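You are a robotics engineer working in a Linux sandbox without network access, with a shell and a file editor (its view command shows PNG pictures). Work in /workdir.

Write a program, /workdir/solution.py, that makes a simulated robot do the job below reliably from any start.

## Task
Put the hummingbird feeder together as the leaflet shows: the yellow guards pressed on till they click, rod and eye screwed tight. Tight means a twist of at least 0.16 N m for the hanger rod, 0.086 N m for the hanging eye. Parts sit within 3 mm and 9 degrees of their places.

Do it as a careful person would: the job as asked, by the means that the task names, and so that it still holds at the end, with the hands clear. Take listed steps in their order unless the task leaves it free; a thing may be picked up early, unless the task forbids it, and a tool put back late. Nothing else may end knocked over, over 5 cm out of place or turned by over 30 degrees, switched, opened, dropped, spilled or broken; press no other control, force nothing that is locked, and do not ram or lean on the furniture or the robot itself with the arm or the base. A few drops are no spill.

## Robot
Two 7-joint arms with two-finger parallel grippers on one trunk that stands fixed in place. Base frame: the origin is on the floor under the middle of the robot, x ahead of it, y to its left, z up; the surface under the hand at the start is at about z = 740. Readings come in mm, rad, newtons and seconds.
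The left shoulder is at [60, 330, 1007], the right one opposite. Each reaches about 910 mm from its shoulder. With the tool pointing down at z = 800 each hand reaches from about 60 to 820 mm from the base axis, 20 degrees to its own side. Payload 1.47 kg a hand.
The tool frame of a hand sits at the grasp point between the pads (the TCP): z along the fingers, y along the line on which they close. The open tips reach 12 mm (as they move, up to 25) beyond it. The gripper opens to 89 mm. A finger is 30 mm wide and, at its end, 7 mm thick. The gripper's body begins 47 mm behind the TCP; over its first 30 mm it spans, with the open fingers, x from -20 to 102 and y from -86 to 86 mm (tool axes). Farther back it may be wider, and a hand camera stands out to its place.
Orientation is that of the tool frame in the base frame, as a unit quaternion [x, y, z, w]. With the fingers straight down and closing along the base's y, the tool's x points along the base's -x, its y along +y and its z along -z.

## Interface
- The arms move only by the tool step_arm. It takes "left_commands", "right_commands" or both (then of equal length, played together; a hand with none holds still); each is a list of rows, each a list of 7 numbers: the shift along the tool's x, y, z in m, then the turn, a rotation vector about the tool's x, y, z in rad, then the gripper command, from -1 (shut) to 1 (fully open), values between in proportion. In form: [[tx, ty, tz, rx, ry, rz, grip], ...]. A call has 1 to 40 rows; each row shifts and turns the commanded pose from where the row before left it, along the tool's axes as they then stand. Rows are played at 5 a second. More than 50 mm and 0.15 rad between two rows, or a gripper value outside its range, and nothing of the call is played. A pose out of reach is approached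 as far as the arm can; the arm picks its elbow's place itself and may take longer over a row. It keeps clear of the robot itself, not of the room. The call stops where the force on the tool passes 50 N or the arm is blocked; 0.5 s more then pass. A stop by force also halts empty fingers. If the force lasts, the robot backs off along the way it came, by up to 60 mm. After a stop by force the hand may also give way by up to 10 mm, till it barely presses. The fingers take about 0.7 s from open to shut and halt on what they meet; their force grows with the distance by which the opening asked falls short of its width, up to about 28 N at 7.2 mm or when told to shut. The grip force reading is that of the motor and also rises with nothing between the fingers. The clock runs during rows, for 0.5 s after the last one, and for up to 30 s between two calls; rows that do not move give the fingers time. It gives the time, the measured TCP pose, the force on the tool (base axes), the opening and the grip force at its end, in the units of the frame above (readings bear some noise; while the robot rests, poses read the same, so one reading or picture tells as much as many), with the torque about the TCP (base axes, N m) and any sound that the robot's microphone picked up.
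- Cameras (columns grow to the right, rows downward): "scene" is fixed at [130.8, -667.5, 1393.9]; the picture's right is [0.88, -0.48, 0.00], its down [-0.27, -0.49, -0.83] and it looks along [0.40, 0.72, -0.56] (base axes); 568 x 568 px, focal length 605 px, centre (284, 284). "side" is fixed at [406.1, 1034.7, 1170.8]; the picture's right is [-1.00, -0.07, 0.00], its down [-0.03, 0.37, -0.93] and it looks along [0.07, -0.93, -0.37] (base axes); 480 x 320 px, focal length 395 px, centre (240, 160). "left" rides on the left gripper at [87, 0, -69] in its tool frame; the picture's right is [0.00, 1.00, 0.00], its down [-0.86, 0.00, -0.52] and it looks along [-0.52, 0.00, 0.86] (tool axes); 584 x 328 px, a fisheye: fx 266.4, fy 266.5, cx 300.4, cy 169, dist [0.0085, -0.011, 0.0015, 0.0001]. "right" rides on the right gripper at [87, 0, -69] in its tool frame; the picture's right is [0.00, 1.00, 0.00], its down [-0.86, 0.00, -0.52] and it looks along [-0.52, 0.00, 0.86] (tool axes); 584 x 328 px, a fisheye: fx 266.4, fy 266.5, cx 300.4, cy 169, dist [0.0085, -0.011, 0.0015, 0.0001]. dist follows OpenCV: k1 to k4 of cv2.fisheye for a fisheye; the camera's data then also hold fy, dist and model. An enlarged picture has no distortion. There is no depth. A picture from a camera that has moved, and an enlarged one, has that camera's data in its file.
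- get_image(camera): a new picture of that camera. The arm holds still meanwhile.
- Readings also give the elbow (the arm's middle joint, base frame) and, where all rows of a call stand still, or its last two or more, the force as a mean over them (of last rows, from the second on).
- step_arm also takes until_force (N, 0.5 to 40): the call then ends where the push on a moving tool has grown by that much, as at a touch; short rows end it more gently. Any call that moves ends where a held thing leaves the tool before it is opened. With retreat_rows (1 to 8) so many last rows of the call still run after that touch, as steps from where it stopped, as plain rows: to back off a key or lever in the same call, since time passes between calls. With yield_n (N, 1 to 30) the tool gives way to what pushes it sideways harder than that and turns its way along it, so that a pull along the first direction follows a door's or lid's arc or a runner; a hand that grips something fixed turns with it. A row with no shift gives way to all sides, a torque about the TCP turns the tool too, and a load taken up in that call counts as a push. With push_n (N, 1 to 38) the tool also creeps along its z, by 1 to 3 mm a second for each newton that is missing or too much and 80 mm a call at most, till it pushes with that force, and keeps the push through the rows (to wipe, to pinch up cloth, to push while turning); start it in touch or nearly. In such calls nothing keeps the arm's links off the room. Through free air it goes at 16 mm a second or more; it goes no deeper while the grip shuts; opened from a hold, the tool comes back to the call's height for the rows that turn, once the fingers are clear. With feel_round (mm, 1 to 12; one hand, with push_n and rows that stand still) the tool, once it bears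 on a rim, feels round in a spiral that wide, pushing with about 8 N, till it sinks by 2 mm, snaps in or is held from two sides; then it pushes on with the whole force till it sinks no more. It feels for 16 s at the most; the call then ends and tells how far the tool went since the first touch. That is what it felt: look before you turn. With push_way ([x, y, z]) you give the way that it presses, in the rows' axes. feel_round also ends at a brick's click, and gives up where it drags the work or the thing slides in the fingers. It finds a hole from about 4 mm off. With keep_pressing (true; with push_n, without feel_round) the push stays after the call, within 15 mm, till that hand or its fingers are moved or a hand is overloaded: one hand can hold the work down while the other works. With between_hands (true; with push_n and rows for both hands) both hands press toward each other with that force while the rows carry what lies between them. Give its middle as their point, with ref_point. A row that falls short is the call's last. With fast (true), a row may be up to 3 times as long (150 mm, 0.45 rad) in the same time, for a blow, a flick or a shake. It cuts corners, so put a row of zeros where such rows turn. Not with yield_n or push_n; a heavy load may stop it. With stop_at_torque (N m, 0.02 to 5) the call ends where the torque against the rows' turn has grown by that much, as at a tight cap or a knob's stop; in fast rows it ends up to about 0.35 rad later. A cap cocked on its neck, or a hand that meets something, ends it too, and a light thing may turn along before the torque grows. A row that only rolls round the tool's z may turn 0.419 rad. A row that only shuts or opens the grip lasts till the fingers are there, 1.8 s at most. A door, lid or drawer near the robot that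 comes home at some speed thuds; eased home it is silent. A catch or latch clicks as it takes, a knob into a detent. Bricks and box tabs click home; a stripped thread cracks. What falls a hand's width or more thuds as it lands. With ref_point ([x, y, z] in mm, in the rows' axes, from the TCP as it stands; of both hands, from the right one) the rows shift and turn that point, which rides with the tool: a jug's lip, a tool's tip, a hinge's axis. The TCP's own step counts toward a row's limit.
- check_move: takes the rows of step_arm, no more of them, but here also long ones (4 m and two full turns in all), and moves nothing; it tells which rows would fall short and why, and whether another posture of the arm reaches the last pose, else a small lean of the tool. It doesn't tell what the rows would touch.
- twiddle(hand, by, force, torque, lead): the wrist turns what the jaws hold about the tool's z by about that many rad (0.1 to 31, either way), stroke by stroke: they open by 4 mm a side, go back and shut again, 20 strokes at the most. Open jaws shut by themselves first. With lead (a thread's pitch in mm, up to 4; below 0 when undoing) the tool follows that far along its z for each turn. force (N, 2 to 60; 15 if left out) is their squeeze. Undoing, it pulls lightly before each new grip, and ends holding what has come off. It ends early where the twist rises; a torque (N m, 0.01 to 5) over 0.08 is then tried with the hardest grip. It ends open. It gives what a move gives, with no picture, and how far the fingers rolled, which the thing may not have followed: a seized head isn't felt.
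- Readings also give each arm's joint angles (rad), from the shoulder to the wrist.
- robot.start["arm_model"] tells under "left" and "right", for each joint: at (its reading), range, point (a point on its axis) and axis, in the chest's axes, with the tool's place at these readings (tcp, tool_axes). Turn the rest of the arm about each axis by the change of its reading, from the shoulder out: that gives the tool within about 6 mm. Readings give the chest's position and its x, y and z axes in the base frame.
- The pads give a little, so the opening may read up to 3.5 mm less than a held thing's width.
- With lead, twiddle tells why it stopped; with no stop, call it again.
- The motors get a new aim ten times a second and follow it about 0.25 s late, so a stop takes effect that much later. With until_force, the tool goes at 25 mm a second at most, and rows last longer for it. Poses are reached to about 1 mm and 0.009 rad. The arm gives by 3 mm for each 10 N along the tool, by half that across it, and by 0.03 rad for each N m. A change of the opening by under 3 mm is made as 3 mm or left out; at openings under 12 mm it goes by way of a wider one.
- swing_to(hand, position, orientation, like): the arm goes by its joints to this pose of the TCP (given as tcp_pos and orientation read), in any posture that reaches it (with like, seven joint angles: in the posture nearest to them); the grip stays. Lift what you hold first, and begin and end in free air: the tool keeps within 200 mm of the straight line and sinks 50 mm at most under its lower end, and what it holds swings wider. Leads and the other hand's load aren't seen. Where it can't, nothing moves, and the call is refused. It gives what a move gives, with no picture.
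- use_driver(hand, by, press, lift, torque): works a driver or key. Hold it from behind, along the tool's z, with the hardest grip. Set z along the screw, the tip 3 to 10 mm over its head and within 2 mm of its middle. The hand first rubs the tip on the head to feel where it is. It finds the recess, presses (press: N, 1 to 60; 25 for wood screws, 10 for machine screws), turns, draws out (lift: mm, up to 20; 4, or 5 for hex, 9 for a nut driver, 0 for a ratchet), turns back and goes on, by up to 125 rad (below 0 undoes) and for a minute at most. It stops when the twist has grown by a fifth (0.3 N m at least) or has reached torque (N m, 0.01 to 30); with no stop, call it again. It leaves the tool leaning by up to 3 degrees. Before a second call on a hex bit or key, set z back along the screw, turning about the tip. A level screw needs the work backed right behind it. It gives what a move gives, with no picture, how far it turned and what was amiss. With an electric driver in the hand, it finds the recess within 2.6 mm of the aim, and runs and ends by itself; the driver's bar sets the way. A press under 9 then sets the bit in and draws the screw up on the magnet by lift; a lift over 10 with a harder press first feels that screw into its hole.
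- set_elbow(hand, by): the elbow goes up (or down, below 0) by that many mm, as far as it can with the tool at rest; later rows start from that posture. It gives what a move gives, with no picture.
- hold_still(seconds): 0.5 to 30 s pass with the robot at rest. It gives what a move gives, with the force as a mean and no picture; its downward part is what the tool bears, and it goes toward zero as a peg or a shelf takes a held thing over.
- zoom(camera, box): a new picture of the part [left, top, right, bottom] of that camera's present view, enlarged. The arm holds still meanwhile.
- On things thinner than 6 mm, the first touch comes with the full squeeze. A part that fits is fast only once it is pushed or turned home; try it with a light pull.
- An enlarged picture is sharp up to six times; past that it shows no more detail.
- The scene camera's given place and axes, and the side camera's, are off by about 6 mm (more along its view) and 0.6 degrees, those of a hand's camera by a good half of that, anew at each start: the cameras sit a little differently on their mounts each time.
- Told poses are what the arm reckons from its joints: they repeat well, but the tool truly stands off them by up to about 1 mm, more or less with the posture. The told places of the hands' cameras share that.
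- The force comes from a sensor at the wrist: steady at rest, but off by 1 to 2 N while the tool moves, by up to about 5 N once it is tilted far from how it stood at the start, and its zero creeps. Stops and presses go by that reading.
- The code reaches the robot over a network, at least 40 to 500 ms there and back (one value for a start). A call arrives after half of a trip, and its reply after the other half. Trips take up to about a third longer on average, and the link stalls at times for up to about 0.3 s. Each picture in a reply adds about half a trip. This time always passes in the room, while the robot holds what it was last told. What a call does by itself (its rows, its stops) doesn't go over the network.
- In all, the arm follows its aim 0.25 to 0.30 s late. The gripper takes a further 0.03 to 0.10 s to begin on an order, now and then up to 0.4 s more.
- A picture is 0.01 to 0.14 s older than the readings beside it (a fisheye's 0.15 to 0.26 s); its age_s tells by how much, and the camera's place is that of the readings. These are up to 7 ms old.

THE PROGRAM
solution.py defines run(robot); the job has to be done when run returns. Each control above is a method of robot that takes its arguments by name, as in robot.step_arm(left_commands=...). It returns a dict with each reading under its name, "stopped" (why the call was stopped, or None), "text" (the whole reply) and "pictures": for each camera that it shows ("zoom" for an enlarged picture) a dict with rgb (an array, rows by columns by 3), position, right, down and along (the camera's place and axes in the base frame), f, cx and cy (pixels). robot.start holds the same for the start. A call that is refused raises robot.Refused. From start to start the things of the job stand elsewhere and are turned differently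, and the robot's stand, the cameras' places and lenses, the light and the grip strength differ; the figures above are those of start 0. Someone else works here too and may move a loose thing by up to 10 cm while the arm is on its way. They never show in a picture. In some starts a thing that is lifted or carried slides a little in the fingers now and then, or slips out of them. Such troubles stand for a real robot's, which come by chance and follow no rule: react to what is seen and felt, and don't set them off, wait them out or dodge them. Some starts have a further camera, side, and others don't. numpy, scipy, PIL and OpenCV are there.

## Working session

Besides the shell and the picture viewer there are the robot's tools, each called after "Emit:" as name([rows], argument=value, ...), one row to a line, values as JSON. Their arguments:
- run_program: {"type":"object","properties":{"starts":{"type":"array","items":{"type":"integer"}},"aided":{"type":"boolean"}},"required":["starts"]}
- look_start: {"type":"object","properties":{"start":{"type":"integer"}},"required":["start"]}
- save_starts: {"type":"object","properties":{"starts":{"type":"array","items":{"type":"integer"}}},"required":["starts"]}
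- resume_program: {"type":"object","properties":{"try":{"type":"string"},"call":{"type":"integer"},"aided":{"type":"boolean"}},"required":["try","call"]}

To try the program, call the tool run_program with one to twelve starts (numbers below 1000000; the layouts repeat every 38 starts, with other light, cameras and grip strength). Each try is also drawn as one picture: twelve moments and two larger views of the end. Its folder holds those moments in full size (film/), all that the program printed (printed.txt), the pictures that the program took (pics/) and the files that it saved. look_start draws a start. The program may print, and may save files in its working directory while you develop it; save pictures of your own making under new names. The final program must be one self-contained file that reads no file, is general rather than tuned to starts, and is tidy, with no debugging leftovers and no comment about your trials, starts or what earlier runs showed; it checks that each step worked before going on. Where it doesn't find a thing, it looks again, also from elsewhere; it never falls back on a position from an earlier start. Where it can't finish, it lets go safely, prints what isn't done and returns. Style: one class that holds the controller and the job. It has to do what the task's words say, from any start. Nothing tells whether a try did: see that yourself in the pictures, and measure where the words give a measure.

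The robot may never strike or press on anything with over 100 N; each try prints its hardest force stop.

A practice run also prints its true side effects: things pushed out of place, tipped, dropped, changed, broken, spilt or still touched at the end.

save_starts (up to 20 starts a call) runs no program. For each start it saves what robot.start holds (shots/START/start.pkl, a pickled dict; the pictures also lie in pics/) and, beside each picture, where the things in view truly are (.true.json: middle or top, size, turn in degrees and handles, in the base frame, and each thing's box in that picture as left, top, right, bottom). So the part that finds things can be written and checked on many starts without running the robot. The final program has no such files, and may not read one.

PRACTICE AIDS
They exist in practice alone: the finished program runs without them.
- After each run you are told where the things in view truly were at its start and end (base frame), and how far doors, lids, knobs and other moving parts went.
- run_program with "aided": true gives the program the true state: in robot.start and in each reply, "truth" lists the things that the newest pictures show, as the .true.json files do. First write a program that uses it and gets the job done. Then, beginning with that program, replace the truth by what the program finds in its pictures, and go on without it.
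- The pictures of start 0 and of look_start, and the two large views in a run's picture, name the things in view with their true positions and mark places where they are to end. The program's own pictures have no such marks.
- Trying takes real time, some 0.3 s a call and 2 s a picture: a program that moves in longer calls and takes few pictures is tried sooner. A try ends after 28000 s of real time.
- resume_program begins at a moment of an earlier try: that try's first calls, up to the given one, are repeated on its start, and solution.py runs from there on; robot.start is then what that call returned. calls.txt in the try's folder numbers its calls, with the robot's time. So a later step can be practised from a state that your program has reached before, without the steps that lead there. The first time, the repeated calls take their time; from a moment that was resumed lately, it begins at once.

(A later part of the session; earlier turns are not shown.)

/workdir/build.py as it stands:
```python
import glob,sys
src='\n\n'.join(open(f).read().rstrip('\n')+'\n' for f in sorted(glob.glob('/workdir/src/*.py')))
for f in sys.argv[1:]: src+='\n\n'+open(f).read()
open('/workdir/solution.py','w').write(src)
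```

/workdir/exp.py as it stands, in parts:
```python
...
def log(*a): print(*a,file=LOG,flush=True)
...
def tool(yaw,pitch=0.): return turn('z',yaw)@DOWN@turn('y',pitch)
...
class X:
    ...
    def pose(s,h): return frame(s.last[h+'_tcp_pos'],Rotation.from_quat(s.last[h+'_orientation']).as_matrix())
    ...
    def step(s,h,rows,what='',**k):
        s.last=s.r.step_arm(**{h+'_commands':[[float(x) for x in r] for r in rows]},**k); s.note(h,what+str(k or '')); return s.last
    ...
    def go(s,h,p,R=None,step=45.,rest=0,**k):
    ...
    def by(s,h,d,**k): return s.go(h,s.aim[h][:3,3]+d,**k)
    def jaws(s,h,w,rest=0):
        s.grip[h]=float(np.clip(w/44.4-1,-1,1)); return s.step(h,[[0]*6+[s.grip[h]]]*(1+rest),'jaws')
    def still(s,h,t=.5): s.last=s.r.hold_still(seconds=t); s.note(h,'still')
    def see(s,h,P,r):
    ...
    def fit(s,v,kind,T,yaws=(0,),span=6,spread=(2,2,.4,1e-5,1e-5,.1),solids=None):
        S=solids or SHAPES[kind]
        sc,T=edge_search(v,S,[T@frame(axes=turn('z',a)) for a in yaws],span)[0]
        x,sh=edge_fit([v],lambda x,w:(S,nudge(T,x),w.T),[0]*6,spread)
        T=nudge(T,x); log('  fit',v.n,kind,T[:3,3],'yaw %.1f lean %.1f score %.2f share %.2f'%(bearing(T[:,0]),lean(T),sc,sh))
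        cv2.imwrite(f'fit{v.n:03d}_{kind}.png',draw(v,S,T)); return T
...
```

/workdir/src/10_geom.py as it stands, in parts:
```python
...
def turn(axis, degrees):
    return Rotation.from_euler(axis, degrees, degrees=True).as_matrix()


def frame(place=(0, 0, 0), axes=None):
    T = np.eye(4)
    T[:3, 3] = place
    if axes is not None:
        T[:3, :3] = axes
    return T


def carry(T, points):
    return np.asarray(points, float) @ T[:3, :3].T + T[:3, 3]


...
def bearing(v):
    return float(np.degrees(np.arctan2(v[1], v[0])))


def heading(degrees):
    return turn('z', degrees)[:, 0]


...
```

```bash
cd /workdir; cat runs/010_start0/log.txt | sed 's/the commanded pose now lies.*//' | cut -c1-330
```

```text
[0.36, 0.688, 0.36, 1.203, -0.236, 1.285, 0.096]
2 roll{'push_n': 5, 'stop_at_torque': 0.1} right t 186.3 [600.6, 29.5, 932.6] F [1.7, -1.0, 4.9] M [-0.03, 0.14, 0.02] w 6.0 27.1
   q [0.663, 0.667, -0.115, 1.204, 0.068, 1.271, 2.594] lean 0.48630577931449004
    truth feeder basin [601.0, 29.0, 780.0] 95.0 0 [746.0, 814.0]
    truth hanger rod [600.0, 29.0, 874.0] -127.0 0 [809.0, 938.0]
4 jaws right t 188.0 [600.5, 29.5, 932.5] F [0.58, -0.15, 0.25] M [0.02, 0.08, -0.01] w 27.9 0.0
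    truth feeder basin [601.0, 29.0, 780.0] 95.0 0 [746.0, 814.0]
    truth hanger rod [601.0, 29.0, 874.0] -127.0 0 [809.0, 938.0]
  fit 5 rod [601.48  28.27 808.95] yaw -0.0 lean 0.0 score 0.61 share 0.69
6 go right t 189.9 [599.6, 28.3, 916.7] F [0.2, -0.2, 0.1] M [0.03, 0.02, 0.01] w 27.9 0.1
  resync [-1.84  0.05 -3.25]
7 roll right t 193.4 [600.4, 28.3, 916.2] F [0.8, -0.3, 0.0] M [0.06, 0.11, -0.02] w 27.9 0.1
   q [0.108, 0.813, 0.789, 1.215, -0.564, 1.328, -2.443] lean 0.1619841144168642
8 jaws right t 194.6 [600.1, 28.8, 916.2] F [0.43, 0.13, 0.28] M [0.01, 0.01, 0.01] w 17.6 27.6
9 roll{'push_n': 8, 'stop_at_torque': 0.12} right t 198.8 [600.9, 28.7, 914.6] F [-2.3, -2.6, 8.8] M [0.03, 0.21, 0.01] w 17.6 27.6
   q [0.681, 0.67, -0.143, 1.255, 0.091, 1.211, 2.433] lean 0.6173252507889353
10 still right t 199.9 [600.9, 28.5, 914.6] F [-1.6, -1.27, 7.92] M [0.03, 0.13, 0.0] w 17.6 28.1
    truth feeder basin [601.0, 29.0, 780.0] 95.0 0 [746.0, 814.0]
    truth hanger rod [601.0, 29.0, 872.0] -64.0 0 [808.0, 937.0]
12 jaws right t 201.7 [600.9, 28.4, 914.6] F [0.33, -0.08, 0.08] M [0.0, 0.07, 0.0] w 28.3 0.1
13 roll right t 205.1 [599.7, 28.4, 907.7] F [0.2, -0.2, 0.1] M [0.03, 0.05, -0.02] w 28.3 0.1
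   q [0.136, 0.791, 0.723, 1.246, -0.518, 1.283, -2.456] lean 0.36226588887478434
14 jaws right t 206.2 [600.0, 28.5, 907.9] F [0.51, 0.25, 0.18] M [-0.01, 0.06, 0.0] w 17.6 27.8
15 roll{'push_n': 8, 'stop_at_torque': 0.12} right t 210.7 [601.6, 28.3, 906.2] F [-2.0, -2.0, 7.7] M [0.0, -0.01, 0.01] w 17.6 27.4
   q [0.723, 0.684, -0.206, 1.26, 0.136, 1.203, 2.419] lean 0.4132743094544282
16 still right t 211.9 [601.6, 28.4, 906.1] F [-2.4, -2.13, 7.94] M [-0.01, -0.01, -0.01] w 17.6 28.4
17 jaws right t 213.3 [601.4, 28.2, 906.2] F [0.01, -0.18, 0.13] M [0.01, 0.04, 0.0] w 27.9 0.0
18 roll right t 216.6 [599.7, 28.7, 898.7] F [0.7, -0.3, 0.1] M [0.06, 0.1, 0.01] w 27.9 0.2
   q [0.161, 0.787, 0.677, 1.255, -0.492, 1.262, -2.433] lean 0.48611223773294027
19 jaws right t 217.6 [599.7, 29.0, 898.8] F [0.7, -0.02, 0.17] M [-0.04, 0.06, 0.03] w 17.2 27.9
20 roll{'push_n': 8, 'stop_at_torque': 0.12} right t 221.2 [602.7, 27.6, 897.2] F [1.6, -0.7, 7.2] M [0.02, 0.0, 0.01] w 17.2 27.5
   q [0.747, 0.691, -0.244, 1.283, 0.166, 1.175, 2.41] lean 0.8338492698072709
21 still right t 222.4 [602.6, 27.7, 897.2] F [1.73, -0.85, 7.59] M [-0.01, -0.02, 0.0] w 17.2 27.7
22 jaws right t 223.8 [602.6, 27.5, 897.1] F [0.43, -0.18, 0.16] M [0.04, 0.05, 0.0] w 27.9 0.0
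23 roll right t 227.2 [599.4, 28.6, 891.1] F [0.3, -0.1, 0.0] M [-0.02, 0.08, 0.01] w 27.9 0.0
   q [0.166, 0.782, 0.656, 1.278, -0.478, 1.23, -2.421] lean 0.47264698897869634
24 jaws right t 228.3 [600.2, 29.1, 891.0] F [0.18, -0.52, 0.26] M [0.08, 0.03, -0.01] w 17.2 27.7
25 roll{'push_n': 8, 'stop_at_torque': 0.12} right t 233.0 [602.4, 26.9, 889.9] F [-0.9, -3.4, 8.0] M [0.14, 0.06, 0.02] w 17.2 27.9
   q [0.764, 0.702, -0.269, 1.29, 0.185, 1.164, 2.409] lean 0.4725687277545307
26 still right t 234.2 [602.3, 26.8, 889.8] F [-0.77, -3.53, 8.23] M [0.09, 0.07, 0.02] w 17.2 27.9
    truth feeder basin [603.0, 29.0, 780.0] 91.0 0 [746.0, 815.0]
    truth hanger rod [603.0, 29.0, 870.0] 124.0 0 [805.0, 934.0]
28 jaws right t 235.8 [602.6, 27.3, 889.7] F [0.32, -0.49, 0.04] M [0.04, 0.07, 0.0] w 27.9 0.1
29 roll right t 239.0 [601.1, 30.3, 888.1] F [0.9, 1.6, 5.4] M [-0.05, 0.04, 0.01] w 27.9 0.1
   q [0.18, 0.792, 0.641, 1.264, -0.471, 1.23, -2.412] lean 0.25616992625633894
30 jaws right t 240.1 [601.3, 28.4, 887.9] F [1.12, 0.29, 6.18] M [-0.37, -0.01, 0.01] w 17.2 27.9
31 roll{'push_n': 8, 'stop_at_torque': 0.12} right t 243.7 [602.2, 28.9, 886.4] F [-0.4, -1.5, 8.1] M [-0.06, -0.09, 0.03] w 17.2 27.5
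   q [0.778, 0.705, -0.279, 1.3, 0.185, 1.148, 2.407] lean 1.0563268805150823
32 still right t 244.9 [602.3, 28.9, 886.4] F [-0.41, -1.43, 8.4] M [-0.04, -0.11, 0.02] w 17.2 27.8
33 jaws right t 246.3 [602.2, 28.8, 886.7] F [0.27, -0.13, 0.71] M [0.01, 0.07, 0.01] w 27.9 0.0
34 roll right t 249.8 [601.9, 29.8, 887.2] F [0.3, -0.3, 10.0] M [0.04, 0.04, -0.04] w 27.9 0.0
   q [0.175, 0.785, 0.637, 1.278, -0.466, 1.213, -2.403] lean 0.7337570744995818
35 jaws right t 251.0 [602.2, 29.0, 887.5] F [0.53, -1.37, 10.11] M [-0.22, 0.02, 0.01] w 17.2 27.7
36 roll{'push_n': 8, 'stop_at_torque': 0.12} right t 254.7 [601.9, 29.2, 886.3] F [1.5, 0.2, 6.5] M [0.16, 0.11, 0.02] w 17.2 27.4
   q [0.773, 0.703, -0.278, 1.3, 0.197, 1.15, 2.4] lean 0.8101751833291777
37 still right t 255.8 [601.8, 29.2, 886.3] F [1.56, 0.09, 6.52] M [0.18, 0.12, 0.01] w 17.2 27.7
38 jaws right t 257.2 [601.9, 29.2, 886.6] F [0.5, -0.55, 0.61] M [0.07, 0.09, 0.0] w 27.9 0.1
39 roll right t 260.5 [601.7, 29.7, 887.2] F [0.5, -0.4, 10.3] M [0.03, 0.07, -0.03] w 27.9 0.0
   q [0.176, 0.784, 0.634, 1.278, -0.464, 1.215, -2.403] lean 0.5124817580565774
40 jaws right t 261.5 [601.7, 29.2, 887.1] F [1.26, -0.74, 10.09] M [-0.08, 0.08, 0.01] w 17.2 27.7
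41 roll{'push_n': 8, 'stop_at_torque': 0.12} right t 265.2 [601.4, 29.4, 886.3] F [1.7, -0.1, 6.1] M [0.14, 0.08, 0.02] w 17.2 27.6
   q [0.775, 0.707, -0.279, 1.295, 0.201, 1.155, 2.403] lean 0.6971696677780489
42 still right t 266.3 [601.4, 29.4, 886.3] F [1.43, 0.02, 6.36] M [0.12, 0.09, 0.01] w 17.2 27.5
    truth feeder basin [601.0, 29.0, 780.0] 92.0 0 [746.0, 814.0]
    truth hanger rod [601.0, 29.0, 869.0] 111.0 0 [805.0, 934.0]
44 jaws right t 268.4 [601.4, 29.4, 886.5] F [0.62, -0.47, 0.15] M [0.08, 0.06, 0.0] w 27.9 0.1
45 roll right t 271.6 [601.6, 29.8, 887.4] F [0.1, -1.4, 8.9] M [0.09, 0.04, -0.02] w 27.9 0.0
   q [0.182, 0.784, 0.63, 1.276, -0.466, 1.215, -2.403] lean 0.5729710691269378
46 jaws right t 272.8 [601.2, 29.0, 887.2] F [0.94, -0.77, 8.91] M [-0.13, 0.09, -0.02] w 17.2 27.4
47 roll{'push_n': 8, 'stop_at_torque': 0.12} right t 277.6 [601.2, 29.0, 886.3] F [0.6, -0.9, 7.0] M [-0.08, 0.28, 0.01] w 17.2 27.7
   q [0.777, 0.709, -0.283, 1.292, 0.199, 1.161, 2.405] lean 0.4724510544723992
48 still right t 278.8 [601.2, 29.1, 886.3] F [0.51, -1.02, 7.22] M [-0.03, 0.2, 0.01] w 17.2 27.7
49 jaws right t 280.2 [601.2, 29.1, 886.5] F [0.56, -0.27, 0.28] M [0.05, 0.05, 0.0] w 27.6 0.0
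50 roll right t 283.5 [601.3, 29.4, 887.4] F [2.2, -0.3, 8.1] M [0.05, 0.12, 0.0] w 27.9 0.1
   q [0.18, 0.78, 0.63, 1.283, -0.466, 1.211, -2.402] lean 0.8021879763224302
51 jaws right t 284.5 [601.4, 29.2, 887.3] F [0.27, -1.47, 8.94] M [-0.08, 0.04, 0.0] w 17.2 27.9
52 roll{'push_n': 8, 'stop_at_torque': 0.12} right t 289.1 [601.3, 29.4, 886.3] F [0.3, -1.3, 6.9] M [0.17, 0.14, 0.01] w 17.2 27.6
   q [0.778, 0.71, -0.284, 1.292, 0.201, 1.161, 2.407] lean 0.45834499995065997
53 still right t 290.2 [601.3, 29.4, 886.3] F [0.18, -1.24, 6.97] M [0.13, 0.12, 0.0] w 17.2 27.7
54 jaws right t 291.7 [601.3, 29.3, 886.5] F [0.52, -0.67, 0.37] M [0.09, 0.06, -0.01] w 27.6 0.1
55 roll right t 294.9 [601.3, 29.5, 887.4] F [0.7, 0.0, 9.4] M [0.03, 0.05, -0.02] w 27.9 0.1
   q [0.176, 0.782, 0.634, 1.279, -0.461, 1.211, -2.409] lean 0.6482412528221709
56 jaws right t 296.0 [601.8, 29.2, 887.3] F [0.08, -0.77, 10.18] M [-0.15, 0.04, 0.01] w 17.2 27.5
57 roll{'push_n': 8, 'stop_at_torque': 0.12} right t 300.1 [601.4, 29.8, 886.3] F [0.5, 0.1, 6.3] M [0.12, 0.12, 0.03] w 17.2 27.8
   q [0.775, 0.709, -0.283, 1.292, 0.202, 1.159, 2.402] lean 0.5844211017992521
58 still right t 301.2 [601.4, 29.7, 886.3] F [0.16, 0.23, 6.66] M [0.12, 0.11, 0.02] w 17.2 28.0
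    truth feeder basin [601.0, 29.0, 780.0] 92.0 0 [746.0, 814.0]
    truth hanger rod [601.0, 29.0, 869.0] 106.0 0 [805.0, 934.0]
60 jaws right t 302.8 [601.4, 29.7, 886.5] F [0.43, -0.45, 0.19] M [0.06, 0.03, 0.01] w 27.6 0.0
61 roll right t 306.1 [601.5, 29.6, 887.6] F [2.4, 0.3, 8.1] M [0.02, 0.15, -0.03] w 27.6 0.1
   q [0.18, 0.78, 0.628, 1.283, -0.464, 1.21, -2.4] lean 0.8103319553518818
62 jaws right t 307.3 [601.3, 29.5, 887.5] F [1.77, -0.2, 8.48] M [-0.02, 0.15, 0.0] w 17.2 27.9
63 roll{'push_n': 8, 'stop_at_torque': 0.12} right t 311.0 [601.3, 29.7, 886.4] F [-0.2, -0.6, 7.3] M [0.11, 0.13, 0.01] w 17.2 27.6
   q [0.775, 0.712, -0.283, 1.285, 0.202, 1.166, 2.402] lean 0.36244451505789876
64 still right t 312.1 [601.4, 29.7, 886.4] F [-0.65, -0.58, 7.17] M [0.09, 0.11, 0.01] w 17.2 28.0
65 jaws right t 313.6 [601.3, 29.6, 886.6] F [0.42, -0.39, 0.21] M [0.07, 0.05, 0.0] w 27.6 0.0
66 roll right t 316.9 [601.3, 29.6, 887.5] F [2.2, 0.0, 8.1] M [0.03, 0.14, -0.05] w 27.6 0.1
   q [0.182, 0.782, 0.628, 1.279, -0.463, 1.213, -2.402] lean 0.5843433583097027
67 jaws right t 318.0 [601.2, 29.4, 887.4] F [1.38, -0.46, 8.18] M [0.01, 0.1, -0.01] w 17.2 27.5
68 roll{'push_n': 8, 'stop_at_torque': 0.12} right t 322.1 [601.3, 29.8, 886.6] F [-0.1, -0.6, 6.8] M [0.07, 0.14, 0.02] w 17.2 27.7
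   q [0.775, 0.714, -0.283, 1.283, 0.202, 1.169, 2.405] lean 0.3240997217726597
69 still right t 323.2 [601.3, 29.8, 886.6] F [-0.37, -0.41, 7.11] M [0.08, 0.13, 0.01] w 17.2 27.6
70 jaws right t 324.7 [601.3, 29.7, 886.8] F [0.56, -0.26, 0.36] M [0.06, 0.05, 0.01] w 27.6 0.0
71 jaws right t 325.5 [601.3, 29.7, 886.8] F [0.5, -0.33, 0.25] M [0.04, 0.06, 0.0] w 27.6 0.1
72 roll right t 328.0 [601.9, 29.4, 887.1] F [-1.3, -1.9, 7.8] M [0.14, -0.03, -0.02] w 27.6 0.1
   q [0.368, 0.714, 0.325, 1.292, -0.232, 1.161, -0.766] lean 0.7250268547636094
73 jaws right t 329.2 [601.1, 29.4, 886.7] F [-0.65, -1.0, 7.91] M [0.08, 0.23, 0.01] w 17.2 27.9
74 tighten{'push_n': 12, 'stop_at_torque': 0.1} right t 338.3 [601.6, 29.4, 886.3] F [-0.6, -0.9, 11.7] M [-0.27, 0.15, 0.03] w 17.2 27.5
   q 0.723
75 still right t 339.4 [601.6, 29.6, 886.6] F [-0.6, -0.8, 11.72] M [-0.24, 0.12, 0.01] w 17.2 27.9
    truth feeder basin [601.0, 30.0, 780.0] 92.0 0 [746.0, 814.0]
    truth hanger rod [601.0, 30.0, 870.0] -153.0 0 [805.0, 934.0]
77 jaws right t 341.1 [601.5, 29.7, 887.0] F [0.33, -0.3, 0.35] M [0.04, 0.03, 0.0] w 27.9 0.1
78 roll right t 342.8 [602.4, 30.1, 886.9] F [-1.5, -1.2, 12.3] M [0.09, -0.05, -0.01] w 27.9 0.1
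   q [0.351, 0.714, 0.349, 1.299, -0.248, 1.152, -0.883] lean 1.0565059208651757
79 jaws right t 343.8 [601.5, 30.0, 886.8] F [-1.22, -1.2, 13.05] M [0.1, 0.25, 0.01] w 17.2 27.8
80 tighten{'push_n': 12, 'stop_at_torque': 0.2} right t 352.5 [601.8, 29.7, 886.5] F [0.2, -0.3, 11.6] M [-0.35, 0.13, 0.04] w 17.2 28.2
   q 0.609
81 still right t 353.6 [601.8, 29.7, 886.5] F [0.09, -0.34, 11.58] M [-0.32, 0.12, 0.03] w 17.2 27.9
    truth feeder basin [602.0, 30.0, 780.0] 92.0 0 [746.0, 814.0]
    truth hanger rod [602.0, 30.0, 870.0] -147.0 0 [805.0, 934.0]
83 jaws right t 355.2 [601.8, 29.8, 886.9] F [0.31, -0.21, 0.37] M [0.03, 0.02, 0.02] w 27.6 0.0
84 roll right t 356.8 [602.7, 30.0, 886.6] F [-0.2, -1.3, 12.8] M [0.08, 0.02, -0.01] w 27.6 0.0
   q [0.354, 0.716, 0.347, 1.297, -0.253, 1.154, -0.888] lean 1.1797293922307932
85 jaws right t 357.8 [601.7, 30.0, 887.0] F [0.12, -1.11, 12.67] M [0.1, 0.26, 0.01] w 17.2 28.0
86 tighten{'push_n': 12, 'stop_at_torque': 0.25} right t 366.5 [601.7, 29.9, 886.6] F [-0.1, -0.3, 11.9] M [-0.32, 0.14, 0.03] w 17.2 27.5
   q 0.599
87 still right t 367.6 [601.7, 29.9, 886.6] F [-0.12, -0.31, 11.81] M [-0.3, 0.13, 0.03] w 17.2 27.9
    truth feeder basin [602.0, 30.0, 780.0] 92.0 0 [746.0, 814.0]
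    truth hanger rod [602.0, 30.0, 870.0] -146.0 0 [805.0, 934.0]
89 jaws right t 369.3 [601.7, 30.0, 887.0] F [0.36, -0.16, 0.62] M [0.05, 0.05, 0.01] w 27.6 0.1
    truth feeder basin [602.0, 30.0, 780.0] 92.0 0 [746.0, 814.0]
    truth hanger rod [602.0, 30.0, 870.0] -146.0 0 [805.0, 934.0]
```

```bash
cd /workdir
cat > e4.py <<'E'
def run(robot):
    x=X(robot); h='right'; x.grip[h]=-1
    def q7(): return x.last[h+'_joint angles'][6]
    def rows(a,dz=0):
        n=int(np.ceil(abs(a)/.41)); return [[0,0,dz/n/1000,0,0,a/n,x.grip[h]]]*n
    def tr():
        v=x.see(h,np.array([600,30,850.]),80)
        for t in v.truth:
            if t['name'] in('hanger rod','feeder basin'): log('    truth',t['name'],t['centre'],t['yaw'],t['tilt'],t['foot_top_z'])
        return v
    def centre():
        x.aim[h]=x.pose(h); T=x.fit(tr(),'rod',frame([600,30,x.z]),span=3,spread=(2,2,2,.01,.01,1e-5)); x.z=T[2,3]; return carry(T,[0,0,95])
    x.z=809
    x.step(h,[[0,0,.002,0,0,0,-1]]+rows(2.5),'first',stop_at_torque=.1)
    x.jaws(h,28); x.step(h,[[0,0,-.002,0,0,0,x.grip[h]]]+rows(-2.5)+[[0]*6+[x.grip[h]]]*3,'back')
    P=centre(); R=tool(bearing(-x.pose(h)[:,0])); x.go(h,P+[0,0,25-9],R,step=5,rest=1)
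    x.step(h,rows(-2.3),'back')
    for i in range(14):
        x.jaws(h,0)
        L=x.step(h,[[0,0,.003,0,0,0,-1]]+rows(4.8,1),'fwd',stop_at_torque=.08); log('  yaw',bearing(-x.pose(h)[:,0]),q7())
        if L['stopped']: break
        x.jaws(h,28); x.step(h,[[0,0,-.003,0,0,0,x.grip[h]]]+rows(-4.8),'back')
    tr()
    x.jaws(h,28); x.step(h,[[0,0,-.003,0,0,0,x.grip[h]]]+rows(-q7())+[[0]*6+[x.grip[h]]]*3,'back')
    P=centre(); R=tool(bearing(-x.pose(h)[:,0])); x.go(h,P+[0,0,25-9],R,step=5,rest=1)
    x.jaws(h,0); x.step(h,[[0,0,.004,0,0,0,-1]]*2,'press')
    for i in range(16):
        x.step(h,[[0,0,0,0,0,.05,-1]]*2+[[0]*6+[-1]]*2,'inch'); log('  yaw',bearing(-x.pose(h)[:,0]))
        if i%4==3: tr()
E
python3 build.py exp.py e4.py
```

```text
(no output)
```

Emit:
resume_program(try="008_start0", call=128, aided=true)

```text
start 0: the program ran to its end; ended at 302 s after 63 calls; force stops 0; side effects: fd rod is still touched; picture: runs/011_start0/film.png
truly, at the start (base frame, mm): feeder basin middle [615.0, 76.0, 780.0], turned 96.0 degrees; feeder cover middle [636.0, 305.0, 758.0], turned 159.0 degrees; port flower middle [520.0, -67.0, 751.0], turned -20.0 degrees; feeder perch middle [467.0, 519.0, 753.0], turned 20.0 degrees; port flower middle [647.0, -190.0, 751.0], turned -33.0 degrees; feeder perch middle [460.0, 151.0, 753.0], turned -132.0 degrees; port flower middle [745.0, 6.0, 751.0], turned -46.0 degrees; feeder perch middle [460.0, 349.0, 753.0], turned -88.0 degrees; port flower middle [667.0, -330.0, 751.0], turned -156.0 degrees; feeder perch middle [598.0, 468.0, 753.0], turned 142.0 degrees; ant moat middle [455.0, -222.0, 758.0], turned -100.0 degrees; bee guard middle [783.0, 145.0, 753.0], turned 19.0 degrees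; bee guard middle [435.0, 10.0, 753.0], turned -48.0 degrees; bee guard middle [654.0, -71.0, 753.0], turned 92.0 degrees; bee guard middle [767.0, -188.0, 753.0], turned 157.0 degrees; hanger rod middle [530.0, -210.0, 810.0], turned 0.0 degrees
truly, at the end (base frame, mm): feeder basin middle [600.0, 31.0, 780.0], turned 96.0 degrees; feeder cover middle [600.0, 30.0, 794.0], turned 135.0 degrees; port flower middle [566.0, -3.0, 791.0], turned 15.0 degrees; feeder perch middle [467.0, 519.0, 753.0], turned 20.0 degrees; port flower middle [647.0, -190.0, 751.0], turned -33.0 degrees; feeder perch middle [534.0, -33.0, 794.0], turned -144.0 degrees; port flower middle [745.0, 6.0, 751.0], turned -46.0 degrees; feeder perch middle [460.0, 349.0, 753.0], turned -88.0 degrees; port flower middle [667.0, -330.0, 751.0], turned -156.0 degrees; feeder perch middle [598.0, 468.0, 753.0], turned 142.0 degrees; ant moat middle [455.0, -222.0, 758.0], turned -100.0 degrees; bee guard middle [783.0, 145.0, 753.0], turned 19.0 degrees; bee guard middle [566.0, -3.0, 804.0], turned 37.0 degrees; bee guard middle [654.0, -71.0, 753.0], turned 92.0 degrees; bee guard middle [767.0, -188.0, 753.0], turned 157.0 degrees; hanger rod middle [600.0, 31.0, 867.0], turned 14.0 degrees
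```

```bash
cd /workdir; cat runs/011_start0/log.txt | sed 's/the commanded pose now lies.*//' | grep -v jaws| cut -c1-260
```

```text
2 first{'stop_at_torque': 0.1} right t 186.3 [600.0, 29.7, 933.1] F [1.8, 0.3, 2.5] M [-0.07, 0.04, -0.01] w 6.0 27.1
4 back right t 190.2 [599.6, 29.9, 933.5] F [0.17, -0.06, 0.07] M [0.02, 0.03, 0.0] w 27.9 0.1
    truth feeder basin [601.0, 30.0, 780.0] 96.0 0 [746.0, 814.0]
    truth hanger rod [601.0, 30.0, 874.0] -118.0 0 [809.0, 938.0]
  fit 5 rod [600.73  28.51 808.64] yaw 0.0 lean 0.2 score 0.55 share 0.61
6 go right t 192.0 [601.1, 28.4, 919.2] F [0.3, -0.5, 0.0] M [0.07, 0.04, -0.01] w 27.9 0.0
7 back right t 193.8 [601.3, 28.0, 918.9] F [0.2, -0.2, -0.2] M [0.02, 0.04, -0.01] w 27.9 0.1
9 fwd{'stop_at_torque': 0.08} right t 200.3 [601.4, 28.9, 918.0] F [1.1, 1.6, 4.6] M [0.03, 0.12, 0.01] w 17.6 27.6
  yaw 71.76819046483367 2.44
11 back right t 205.0 [600.6, 28.9, 918.4] F [0.1, -0.3, 0.0] M [0.08, 0.06, 0.0] w 28.3 0.1
13 fwd{'stop_at_torque': 0.08} right t 210.5 [601.7, 28.3, 917.4] F [-0.7, -0.9, 4.6] M [0.02, 0.13, 0.02] w 17.9 27.3
  yaw 71.9283671105548 2.424
15 back right t 215.4 [600.4, 28.4, 917.2] F [0.3, -0.2, -0.1] M [0.05, 0.04, -0.01] w 28.3 0.0
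17 fwd{'stop_at_torque': 0.08} right t 220.7 [601.1, 27.8, 915.9] F [-0.4, -0.7, 3.7] M [0.05, 0.11, 0.03] w 17.6 27.9
  yaw 72.02110529018204 2.419
19 back right t 225.3 [600.9, 27.8, 916.1] F [0.8, -0.2, 0.1] M [0.02, 0.11, -0.01] w 27.6 0.0
21 fwd{'stop_at_torque': 0.08} right t 230.8 [601.4, 27.3, 914.7] F [-0.1, -1.7, 3.4] M [-0.01, -0.1, 0.01] w 17.6 27.7
  yaw 72.02110529018204 2.409
23 back right t 235.5 [600.5, 27.8, 914.9] F [0.7, -0.4, 0.2] M [0.05, 0.1, -0.01] w 27.6 0.0
25 fwd{'stop_at_torque': 0.08} right t 240.8 [601.2, 27.0, 913.9] F [-1.3, -2.6, 4.5] M [-0.01, 0.12, 0.0] w 17.9 27.9
  yaw 71.86100221508376 2.398
27 back right t 245.5 [600.6, 28.1, 913.1] F [0.3, -0.2, -0.1] M [0.03, 0.06, -0.01] w 28.3 0.0
29 fwd{'stop_at_torque': 0.08} right t 251.3 [601.0, 27.7, 912.0] F [-0.7, -2.1, 3.7] M [0.08, -0.05, 0.04] w 17.6 28.1
  yaw 71.448323912143 2.396
31 back right t 256.4 [600.6, 28.1, 911.8] F [0.4, -0.3, -0.3] M [0.03, 0.07, 0.0] w 28.3 0.0
33 fwd{'stop_at_torque': 0.08} right t 262.3 [601.0, 28.2, 911.2] F [-1.4, -1.2, 4.1] M [0.08, 0.01, 0.03] w 17.6 27.5
  yaw 71.9280778636245 2.388
35 back right t 268.2 [600.5, 28.3, 912.1] F [0.4, -0.1, 0.0] M [0.02, 0.06, -0.02] w 27.6 0.1
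37 fwd{'stop_at_torque': 0.08} right t 271.6 [601.5, 27.8, 911.4] F [0.4, -1.3, 0.9] M [0.03, 0.04, 0.02] w 17.6 27.5 stopped in row 7 (right hand): the torque grew by the amount asked; the commanded pose is now the measured one
  yaw -115.16315197825448 -0.454
    truth feeder basin [601.0, 27.0, 780.0] 98.0 0 [746.0, 814.0]
    truth hanger rod [601.0, 27.0, 867.0] 22.0 0 [802.0, 931.0]
40 back right t 274.7 [601.8, 28.8, 914.7] F [0.28, -0.37, -0.16] M [0.05, 0.03, 0.01] w 27.6 0.0
    truth feeder basin [601.0, 27.0, 780.0] 98.0 0 [746.0, 814.0]
    truth hanger rod [601.0, 27.0, 867.0] 22.0 0 [802.0, 931.0]
  fit 41 rod [603.14  27.76 808.45] yaw 0.0 lean 0.3 score 0.23 share 0.44
42 go right t 276.1 [602.3, 28.3, 919.4] F [0.4, -0.3, 0.0] M [0.05, 0.06, 0.0] w 27.6 0.1
44 press right t 278.2 [603.8, 29.4, 922.2] F [-1.7, -2.3, 12.9] M [-0.01, 0.11, 0.0] w 6.0 26.6
45 inch right t 279.6 [604.0, 29.2, 922.0] F [-0.31, -2.06, 12.38] M [-0.02, 0.05, 0.04] w 6.0 27.0
  yaw -146.86648648626883
46 inch right t 281.1 [604.2, 29.0, 921.8] F [0.53, -1.51, 11.09] M [-0.05, 0.06, 0.04] w 6.0 27.3
  yaw -152.34551897876443
47 inch right t 282.5 [604.1, 28.5, 921.7] F [-0.19, -2.3, 11.15] M [-0.08, 0.0, 0.03] w 6.0 27.0
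  yaw -158.3255694050105
48 inch right t 284.0 [604.2, 28.4, 921.5] F [0.51, -3.17, 11.23] M [-0.09, 0.07, 0.03] w 6.0 27.0
  yaw -164.13058872233952
    truth feeder basin [601.0, 28.0, 780.0] 98.0 0 [746.0, 814.0]
    truth hanger rod [601.0, 28.0, 866.0] 22.0 0 [802.0, 931.0]
50 inch right t 285.6 [604.4, 28.2, 921.3] F [0.17, -2.68, 11.24] M [-0.04, 0.06, 0.03] w 6.0 27.3
  yaw -169.67429795480666
51 inch right t 287.0 [604.8, 28.1, 921.1] F [0.38, -2.56, 11.51] M [-0.11, 0.01, 0.02] w 6.0 27.1
  yaw -175.64449492181495
52 inch right t 288.5 [604.9, 27.8, 921.1] F [0.45, -3.31, 11.65] M [-0.07, 0.04, 0.05] w 6.0 26.7
  yaw 178.6243615731331
53 inch right t 289.9 [604.5, 27.6, 921.2] F [1.68, -2.77, 11.35] M [-0.06, 0.08, 0.07] w 6.0 27.0
  yaw 173.232693384834
    truth feeder basin [601.0, 28.0, 780.0] 98.0 0 [746.0, 814.0]
    truth hanger rod [601.0, 28.0, 866.0] 18.0 0 [802.0, 931.0]
55 inch right t 291.6 [604.6, 27.4, 921.2] F [0.86, -4.0, 11.93] M [-0.24, 0.12, 0.09] w 6.0 27.0
  yaw 167.25461010190503
56 inch right t 293.0 [604.6, 27.2, 921.2] F [0.69, -4.21, 11.93] M [-0.25, 0.16, 0.1] w 6.0 27.1
  yaw 161.8080589766064
57 inch right t 294.5 [604.6, 26.7, 921.2] F [0.43, -3.94, 11.99] M [-0.29, 0.24, 0.06] w 6.0 27.3
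  yaw 155.87250384137496
58 inch right t 295.9 [604.6, 26.4, 921.2] F [0.44, -4.46, 11.81] M [-0.18, 0.2, 0.08] w 6.0 27.2
  yaw 150.09127679895263
    truth feeder basin [601.0, 29.0, 780.0] 98.0 0 [746.0, 814.0]
    truth hanger rod [601.0, 29.0, 866.0] 16.0 0 [802.0, 931.0]
60 inch right t 297.5 [604.4, 26.2, 921.2] F [0.39, -4.72, 11.87] M [-0.22, 0.24, 0.06] w 6.0 27.0
  yaw 144.3602909641252
61 inch right t 299.0 [604.2, 26.2, 921.2] F [-1.16, -5.5, 12.8] M [-0.11, 0.39, 0.07] w 6.0 27.2
  yaw 138.52456103875434
62 inch right t 300.4 [604.0, 26.3, 921.3] F [-1.38, -6.07, 12.78] M [-0.18, 0.3, 0.09] w 6.0 27.4
  yaw 132.86491665344786
63 inch right t 301.9 [603.6, 26.9, 921.1] F [-3.13, -5.44, 12.99] M [-0.19, 0.22, 0.05] w 6.0 27.0
  yaw 127.38260556925208
    truth feeder basin [600.0, 31.0, 780.0] 96.0 0 [746.0, 814.0]
    truth hanger rod [600.0, 31.0, 867.0] 14.0 0 [802.0, 931.0]
```

```bash
cd /workdir; grep -n "27[0-4]\." runs/011_start0/calls.txt; cat > e4.py <<'E'
def run(robot):
    x=X(robot); h='right'; x.grip[h]=-1
    def q7(): return x.last[h+'_joint angles'][6]
    def rows(a,dz=0):
        n=int(np.ceil(abs(a)/.41)); return [[0,0,dz/n/1000,0,0,a/n,x.grip[h]]]*n
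    def tr():
        v=x.see(h,np.array([600,30,850.]),80)
        for t in v.truth:
            if t['name'] in('hanger rod','feeder basin'): log('    truth',t['name'],t['centre'],t['yaw'],t['tilt'],t['foot_top_z'])
        return v
    x.jaws(h,28); x.aim[h]=x.pose(h); R=tool(bearing(-x.pose(h)[:,0])); x.go(h,[601,27.5,802+95+25-9],R,rest=3)
    T=x.fit(tr(),'rod',frame([601,27.5,802]),span=2,spread=(2,2,.3,.01,.01,1e-5))
    x.go(h,carry(T,[0,0,95])+[0,0,25-9],R,step=5,rest=1)
    x.jaws(h,0); x.step(h,[[0,0,.003,0,0,0,-1]]*2,'press')
    for i in range(20):
        x.step(h,[[0,0,0,0,0,.04,-1]]*2+[[0]*6+[-1]]*3,'inch'); log('  yaw',bearing(-x.pose(h)[:,0]))
        if i%2==1: tr()
E
python3 build.py exp.py e4.py
```

```text
164:164 271.6 s step_arm
165:165 271.8 s zoom
166:166 272.9 s step_arm
167:167 274.7 s step_arm
168:168 274.8 s zoom
```

Emit:
resume_program(try="011_start0", call=164, aided=true)

```text
start 0: the program ran to its end; ended at 313 s after 36 calls; force stops 0; side effects: fd rod is still touched; picture: runs/012_start0/film.png
truly, at the start (base frame, mm): feeder basin middle [615.0, 76.0, 780.0], turned 96.0 degrees; feeder cover middle [636.0, 305.0, 758.0], turned 159.0 degrees; port flower middle [520.0, -67.0, 751.0], turned -20.0 degrees; feeder perch middle [467.0, 519.0, 753.0], turned 20.0 degrees; port flower middle [647.0, -190.0, 751.0], turned -33.0 degrees; feeder perch middle [460.0, 151.0, 753.0], turned -132.0 degrees; port flower middle [745.0, 6.0, 751.0], turned -46.0 degrees; feeder perch middle [460.0, 349.0, 753.0], turned -88.0 degrees; port flower middle [667.0, -330.0, 751.0], turned -156.0 degrees; feeder perch middle [598.0, 468.0, 753.0], turned 142.0 degrees; ant moat middle [455.0, -222.0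, 758.0], turned -100.0 degrees; bee guard middle [783.0, 145.0, 753.0], turned 19.0 degrees; bee guard middle [435.0, 10.0, 753.0], turned -48.0 degrees; bee guard middle [654.0, -71.0, 753.0], turned 92.0 degrees; bee guard middle [767.0, -188.0, 753.0], turned 157.0 degrees; hanger rod middle [530.0, -210.0, 810.0], turned 0.0 degrees
truly, at the end (base frame, mm): feeder basin middle [605.0, 24.0, 780.0], turned 82.0 degrees; feeder cover middle [604.0, 23.0, 794.0], turned 121.0 degrees; port flower middle [563.0, -1.0, 791.0], turned 0.0 degrees; feeder perch middle [467.0, 519.0, 753.0], turned 20.0 degrees; port flower middle [647.0, -190.0, 751.0], turned -33.0 degrees; feeder perch middle [525.0, -22.0, 794.0], turned -158.0 degrees; port flower middle [745.0, 6.0, 751.0], turned -46.0 degrees; feeder perch middle [460.0, 349.0, 753.0], turned -88.0 degrees; port flower middle [667.0, -330.0, 751.0], turned -156.0 degrees; feeder perch middle [598.0, 468.0, 753.0], turned 142.0 degrees; ant moat middle [455.0, -222.0, 758.0], turned -100.0 degrees; bee guard middle [783.0, 145.0, 753.0], turned 19.0 degrees; bee guard middle [564.0, -1.0, 804.0], turned 23.0 degrees; bee guard middle [654.0, -71.0, 753.0], turned 92.0 degrees; bee guard middle [767.0, -188.0, 753.0], turned 157.0 degrees; hanger rod middle [605.0, 24.0, 867.0], turned 4.0 degrees
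```

```bash
cd /workdir; cat runs/012_start0/log.txt | sed 's/the commanded pose now lies.*//' | grep -v jaws| cut -c1-260
```

```text
3 go right t 274.1 [601.3, 27.6, 912.7] F [0.39, -0.16, -0.05] M [0.03, 0.03, -0.01] w 27.6 0.0
    truth feeder basin [601.0, 27.0, 780.0] 98.0 0 [746.0, 814.0]
    truth hanger rod [601.0, 27.0, 867.0] 22.0 0 [802.0, 931.0]
  fit 4 rod [600.54  25.23 801.98] yaw -0.0 lean 0.1 score 0.59 share 0.65
5 go right t 275.6 [601.0, 25.1, 913.7] F [0.3, -0.2, -0.4] M [0.03, 0.06, 0.0] w 27.6 0.1
7 press right t 277.8 [600.8, 25.7, 913.4] F [-2.8, -1.9, 6.9] M [0.05, 0.05, 0.01] w 17.6 27.8
8 inch right t 279.7 [601.3, 27.2, 913.2] F [-0.19, 1.33, 6.06] M [0.11, 0.06, 0.11] w 17.6 27.8
  yaw -119.58622234767225
9 inch right t 281.4 [601.4, 27.1, 912.9] F [-1.64, 0.25, 6.81] M [0.09, 0.09, 0.09] w 17.9 27.6
  yaw -124.30772434133378
    truth feeder basin [602.0, 29.0, 780.0] 95.0 0 [746.0, 814.0]
    truth hanger rod [602.0, 29.0, 867.0] 18.0 0 [802.0, 931.0]
11 inch right t 283.2 [601.5, 27.2, 912.7] F [-1.23, 1.08, 5.3] M [0.1, 0.09, 0.08] w 17.9 28.2
  yaw -129.0739654549271
12 inch right t 284.9 [601.6, 27.5, 912.3] F [-1.05, 0.44, 5.43] M [0.11, 0.07, 0.11] w 17.6 28.4
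  yaw -133.33223213492576
    truth feeder basin [603.0, 29.0, 780.0] 94.0 0 [746.0, 814.0]
    truth hanger rod [603.0, 29.0, 867.0] 18.0 0 [802.0, 931.0]
14 inch right t 286.7 [602.1, 26.2, 912.6] F [1.41, 0.52, 4.73] M [0.1, 0.08, 0.11] w 17.6 28.0
  yaw -138.3115279311606
15 inch right t 288.4 [602.0, 25.9, 912.5] F [-0.07, 0.37, 4.83] M [0.18, 0.08, 0.13] w 17.6 28.4
  yaw -142.44213448378306
    truth feeder basin [604.0, 28.0, 780.0] 92.0 0 [746.0, 814.0]
    truth hanger rod [604.0, 28.0, 867.0] 15.0 0 [802.0, 931.0]
17 inch right t 290.2 [602.1, 26.2, 912.3] F [-1.03, -0.4, 5.62] M [0.07, 0.07, 0.1] w 17.9 28.1
  yaw -147.47971379180478
18 inch right t 291.9 [601.7, 26.2, 912.2] F [0.49, 0.72, 5.04] M [0.07, 0.03, 0.09] w 17.6 27.5
  yaw -151.76123417885213
    truth feeder basin [604.0, 28.0, 780.0] 92.0 0 [746.0, 814.0]
    truth hanger rod [604.0, 28.0, 867.0] 15.0 0 [802.0, 931.0]
20 inch right t 293.7 [601.7, 26.3, 911.6] F [-0.9, -0.12, 5.2] M [0.05, 0.06, 0.11] w 17.6 28.1
  yaw -156.45916817704267
21 inch right t 295.4 [603.1, 25.4, 911.7] F [2.2, 0.79, 3.23] M [0.03, 0.0, 0.04] w 17.6 27.9
  yaw -161.3581505698987
    truth feeder basin [605.0, 26.0, 780.0] 89.0 0 [746.0, 814.0]
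    truth hanger rod [605.0, 26.0, 867.0] 12.0 0 [802.0, 931.0]
23 inch right t 297.2 [602.7, 25.8, 911.5] F [0.53, -0.75, 3.9] M [0.11, 0.06, 0.11] w 17.6 28.0
  yaw -165.5229908312756
24 inch right t 298.8 [602.3, 25.7, 911.2] F [0.59, -0.41, 3.98] M [0.11, 0.04, 0.12] w 17.9 27.5
  yaw -170.35892015592984
    truth feeder basin [605.0, 26.0, 780.0] 88.0 0 [746.0, 814.0]
    truth hanger rod [605.0, 26.0, 867.0] 11.0 0 [802.0, 931.0]
26 inch right t 300.7 [602.3, 25.9, 911.1] F [-0.46, -0.29, 3.94] M [0.03, 0.04, 0.1] w 17.6 28.1
  yaw -175.07071759912043
27 inch right t 302.4 [602.0, 25.9, 911.0] F [0.64, 1.05, 3.75] M [0.1, 0.04, 0.09] w 17.6 27.7
  yaw -179.42842597620853
    truth feeder basin [605.0, 26.0, 780.0] 87.0 0 [746.0, 814.0]
    truth hanger rod [605.0, 26.0, 867.0] 10.0 0 [802.0, 931.0]
29 inch right t 304.2 [602.0, 25.6, 910.9] F [1.1, -0.11, 3.59] M [0.12, 0.0, 0.12] w 17.6 28.5
  yaw 175.98646453713718
30 inch right t 305.9 [602.2, 25.8, 910.7] F [0.71, 0.24, 3.77] M [0.04, 0.05, 0.12] w 17.6 27.6
  yaw 171.6243174533703
    truth feeder basin [605.0, 25.0, 780.0] 86.0 0 [746.0, 814.0]
    truth hanger rod [605.0, 25.0, 867.0] 8.0 0 [802.0, 931.0]
32 inch right t 307.7 [602.1, 26.2, 910.6] F [-0.27, -0.25, 4.12] M [0.06, 0.1, 0.1] w 17.6 28.3
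  yaw 166.78774772974015
33 inch right t 309.4 [602.0, 25.1, 910.6] F [1.13, -0.32, 3.03] M [0.1, 0.03, 0.09] w 17.6 27.6
  yaw 162.1680844057109
    truth feeder basin [605.0, 24.0, 780.0] 84.0 0 [746.0, 814.0]
    truth hanger rod [605.0, 24.0, 867.0] 7.0 0 [802.0, 931.0]
35 inch right t 311.2 [602.1, 25.0, 910.5] F [-0.04, -0.56, 3.34] M [0.07, -0.01, 0.07] w 17.6 27.4
  yaw 157.62742863865827
36 inch right t 312.9 [601.7, 25.2, 910.4] F [-0.71, -1.09, 3.49] M [0.1, 0.03, 0.05] w 17.6 28.4
  yaw 153.17775409543265
    truth feeder basin [605.0, 24.0, 780.0] 82.0 0 [746.0, 814.0]
    truth hanger rod [605.0, 24.0, 867.0] 4.0 0 [802.0, 931.0]
```

```bash
cd /workdir
cat > e5.py <<'E'
def run(robot):
    x=X(robot); h='right'; x.grip[h]=-1
    def tr(h='right'):
        v=x.see(h,np.array([600,30,815.]),70)
        for t in v.truth:
            if t['name'] in('hanger rod','feeder basin'): log('    truth',t['name'],t['centre'],t['yaw'],t['tilt'],t['foot_top_z'])
        return v
    x.jaws(h,36); x.aim[h]=x.pose(h); x.by(h,[0,0,70])
    R=tool(90,-30); A=np.array([601,27,807.5]); P=A-R@[4,0,25]
    x.go(h,P-R[:,2]*160+[0,0,30],R); x.go(h,P-R[:,2]*50,R,rest=3)
    T=x.fit(tr(),'rod',frame([601,27,802]),span=2,spread=(2,2,.3,.01,.01,1e-5)); A[:2]=T[:2,3]; P=A-R@[4,0,25]
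    g='left'; x.jaws(g,0); RL=tool(-88,-25); Q=np.array([601,27,785.7])+52*heading(92)-RL@[15,0,24.4]
    x.go(g,Q+[0,60,120],RL); x.go(g,Q+[0,0,8],RL,step=25); x.by(g,[0,0,-14],step=2,until_force=3); x.by(g,[0,0,-9],step=3,rest=2)
    x.go(h,P,R,step=12,rest=2,until_force=8); x.still(h); F0=np.array(x.last[h+'_mean force']); M0=np.array(x.last[h+'_moment']); x.jaws(h,0,rest=2); tr()
    robot.get_image(camera='scene'); robot.get_image(camera='left')
    for i in range(22):
        B=frame(A)@frame(axes=turn('z',-1.5))@frame(-A)@x.aim[h]; D=np.linalg.inv(x.aim[h])@B; x.aim[h]=B
        L=x.step(h,[[*D[:3,3]/1000,*Rotation.from_matrix(D[:3,:3]).as_rotvec(),-1]]+[[0]*6+[-1]]*3,'inch')
        F=np.array(L[h+'_mean force'])-F0; M=np.array(L[h+'_moment'])-M0
        log('  yaw %.1f'%bearing(-x.pose(h)[:,0]),'torque %.3f'%(M+np.cross((x.pose(h)[:3,3]-A)/1000,F))[2],'left',L['left_mean force'],L['left_moment'])
        if i%2==1: tr()
E
python3 build.py exp.py e5.py
```

```text
(no output)
```

Emit:
resume_program(try="011_start0", call=164, aided=true)

```text
start 0: the program ran to its end; ended at 334 s after 49 calls; force stops 0; side effects: fd cover is still touched; fd rod is still touched; picture: runs/013_start0/film.png
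truly, at the start (base frame, mm): feeder basin middle [615.0, 76.0, 780.0], turned 96.0 degrees; feeder cover middle [636.0, 305.0, 758.0], turned 159.0 degrees; port flower middle [520.0, -67.0, 751.0], turned -20.0 degrees; feeder perch middle [467.0, 519.0, 753.0], turned 20.0 degrees; port flower middle [647.0, -190.0, 751.0], turned -33.0 degrees; feeder perch middle [460.0, 151.0, 753.0], turned -132.0 degrees; port flower middle [745.0, 6.0, 751.0], turned -46.0 degrees; feeder perch middle [460.0, 349.0, 753.0], turned -88.0 degrees; port flower middle [667.0, -330.0, 751.0], turned -156.0 degrees; feeder perch middle [598.0, 468.0, 753.0], turned 142.0 degrees; ant moat middle [455.0, -222.0, 758.0], turned -100.0 degrees; bee guard middle [783.0, 145.0, 753.0], turned 19.0 degrees; bee guard middle [435.0, 10.0, 753.0], turned -48.0 degrees; bee guard middle [654.0, -71.0, 753.0], turned 92.0 degrees; bee guard middle [767.0, -188.0, 753.0], turned 157.0 degrees; hanger rod middle [530.0, -210.0, 810.0], turned 0.0 degrees
truly, at the end (base frame, mm): feeder basin middle [599.0, 28.0, 780.0], turned 91.0 degrees; feeder cover middle [598.0, 27.0, 794.0], turned 130.0 degrees; port flower middle [562.0, -2.0, 792.0], turned 9.0 degrees; feeder perch middle [468.0, 519.0, 753.0], turned 20.0 degrees; port flower middle [647.0, -190.0, 751.0], turned -33.0 degrees; feeder perch middle [527.0, -29.0, 795.0], turned -149.0 degrees; port flower middle [745.0, 6.0, 751.0], turned -46.0 degrees; feeder perch middle [460.0, 349.0, 753.0], turned -88.0 degrees; port flower middle [667.0, -330.0, 751.0], turned -156.0 degrees; feeder perch middle [598.0, 468.0, 753.0], turned 142.0 degrees; ant moat middle [455.0, -222.0, 758.0], turned -100.0 degrees; bee guard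 middle [783.0, 145.0, 753.0], turned 19.0 degrees; bee guard middle [562.0, -3.0, 805.0], turned 32.0 degrees; bee guard middle [654.0, -71.0, 753.0], turned 92.0 degrees; bee guard middle [767.0, -188.0, 753.0], turned 157.0 degrees; hanger rod middle [599.0, 29.0, 867.0], turned 4.0 degrees
```

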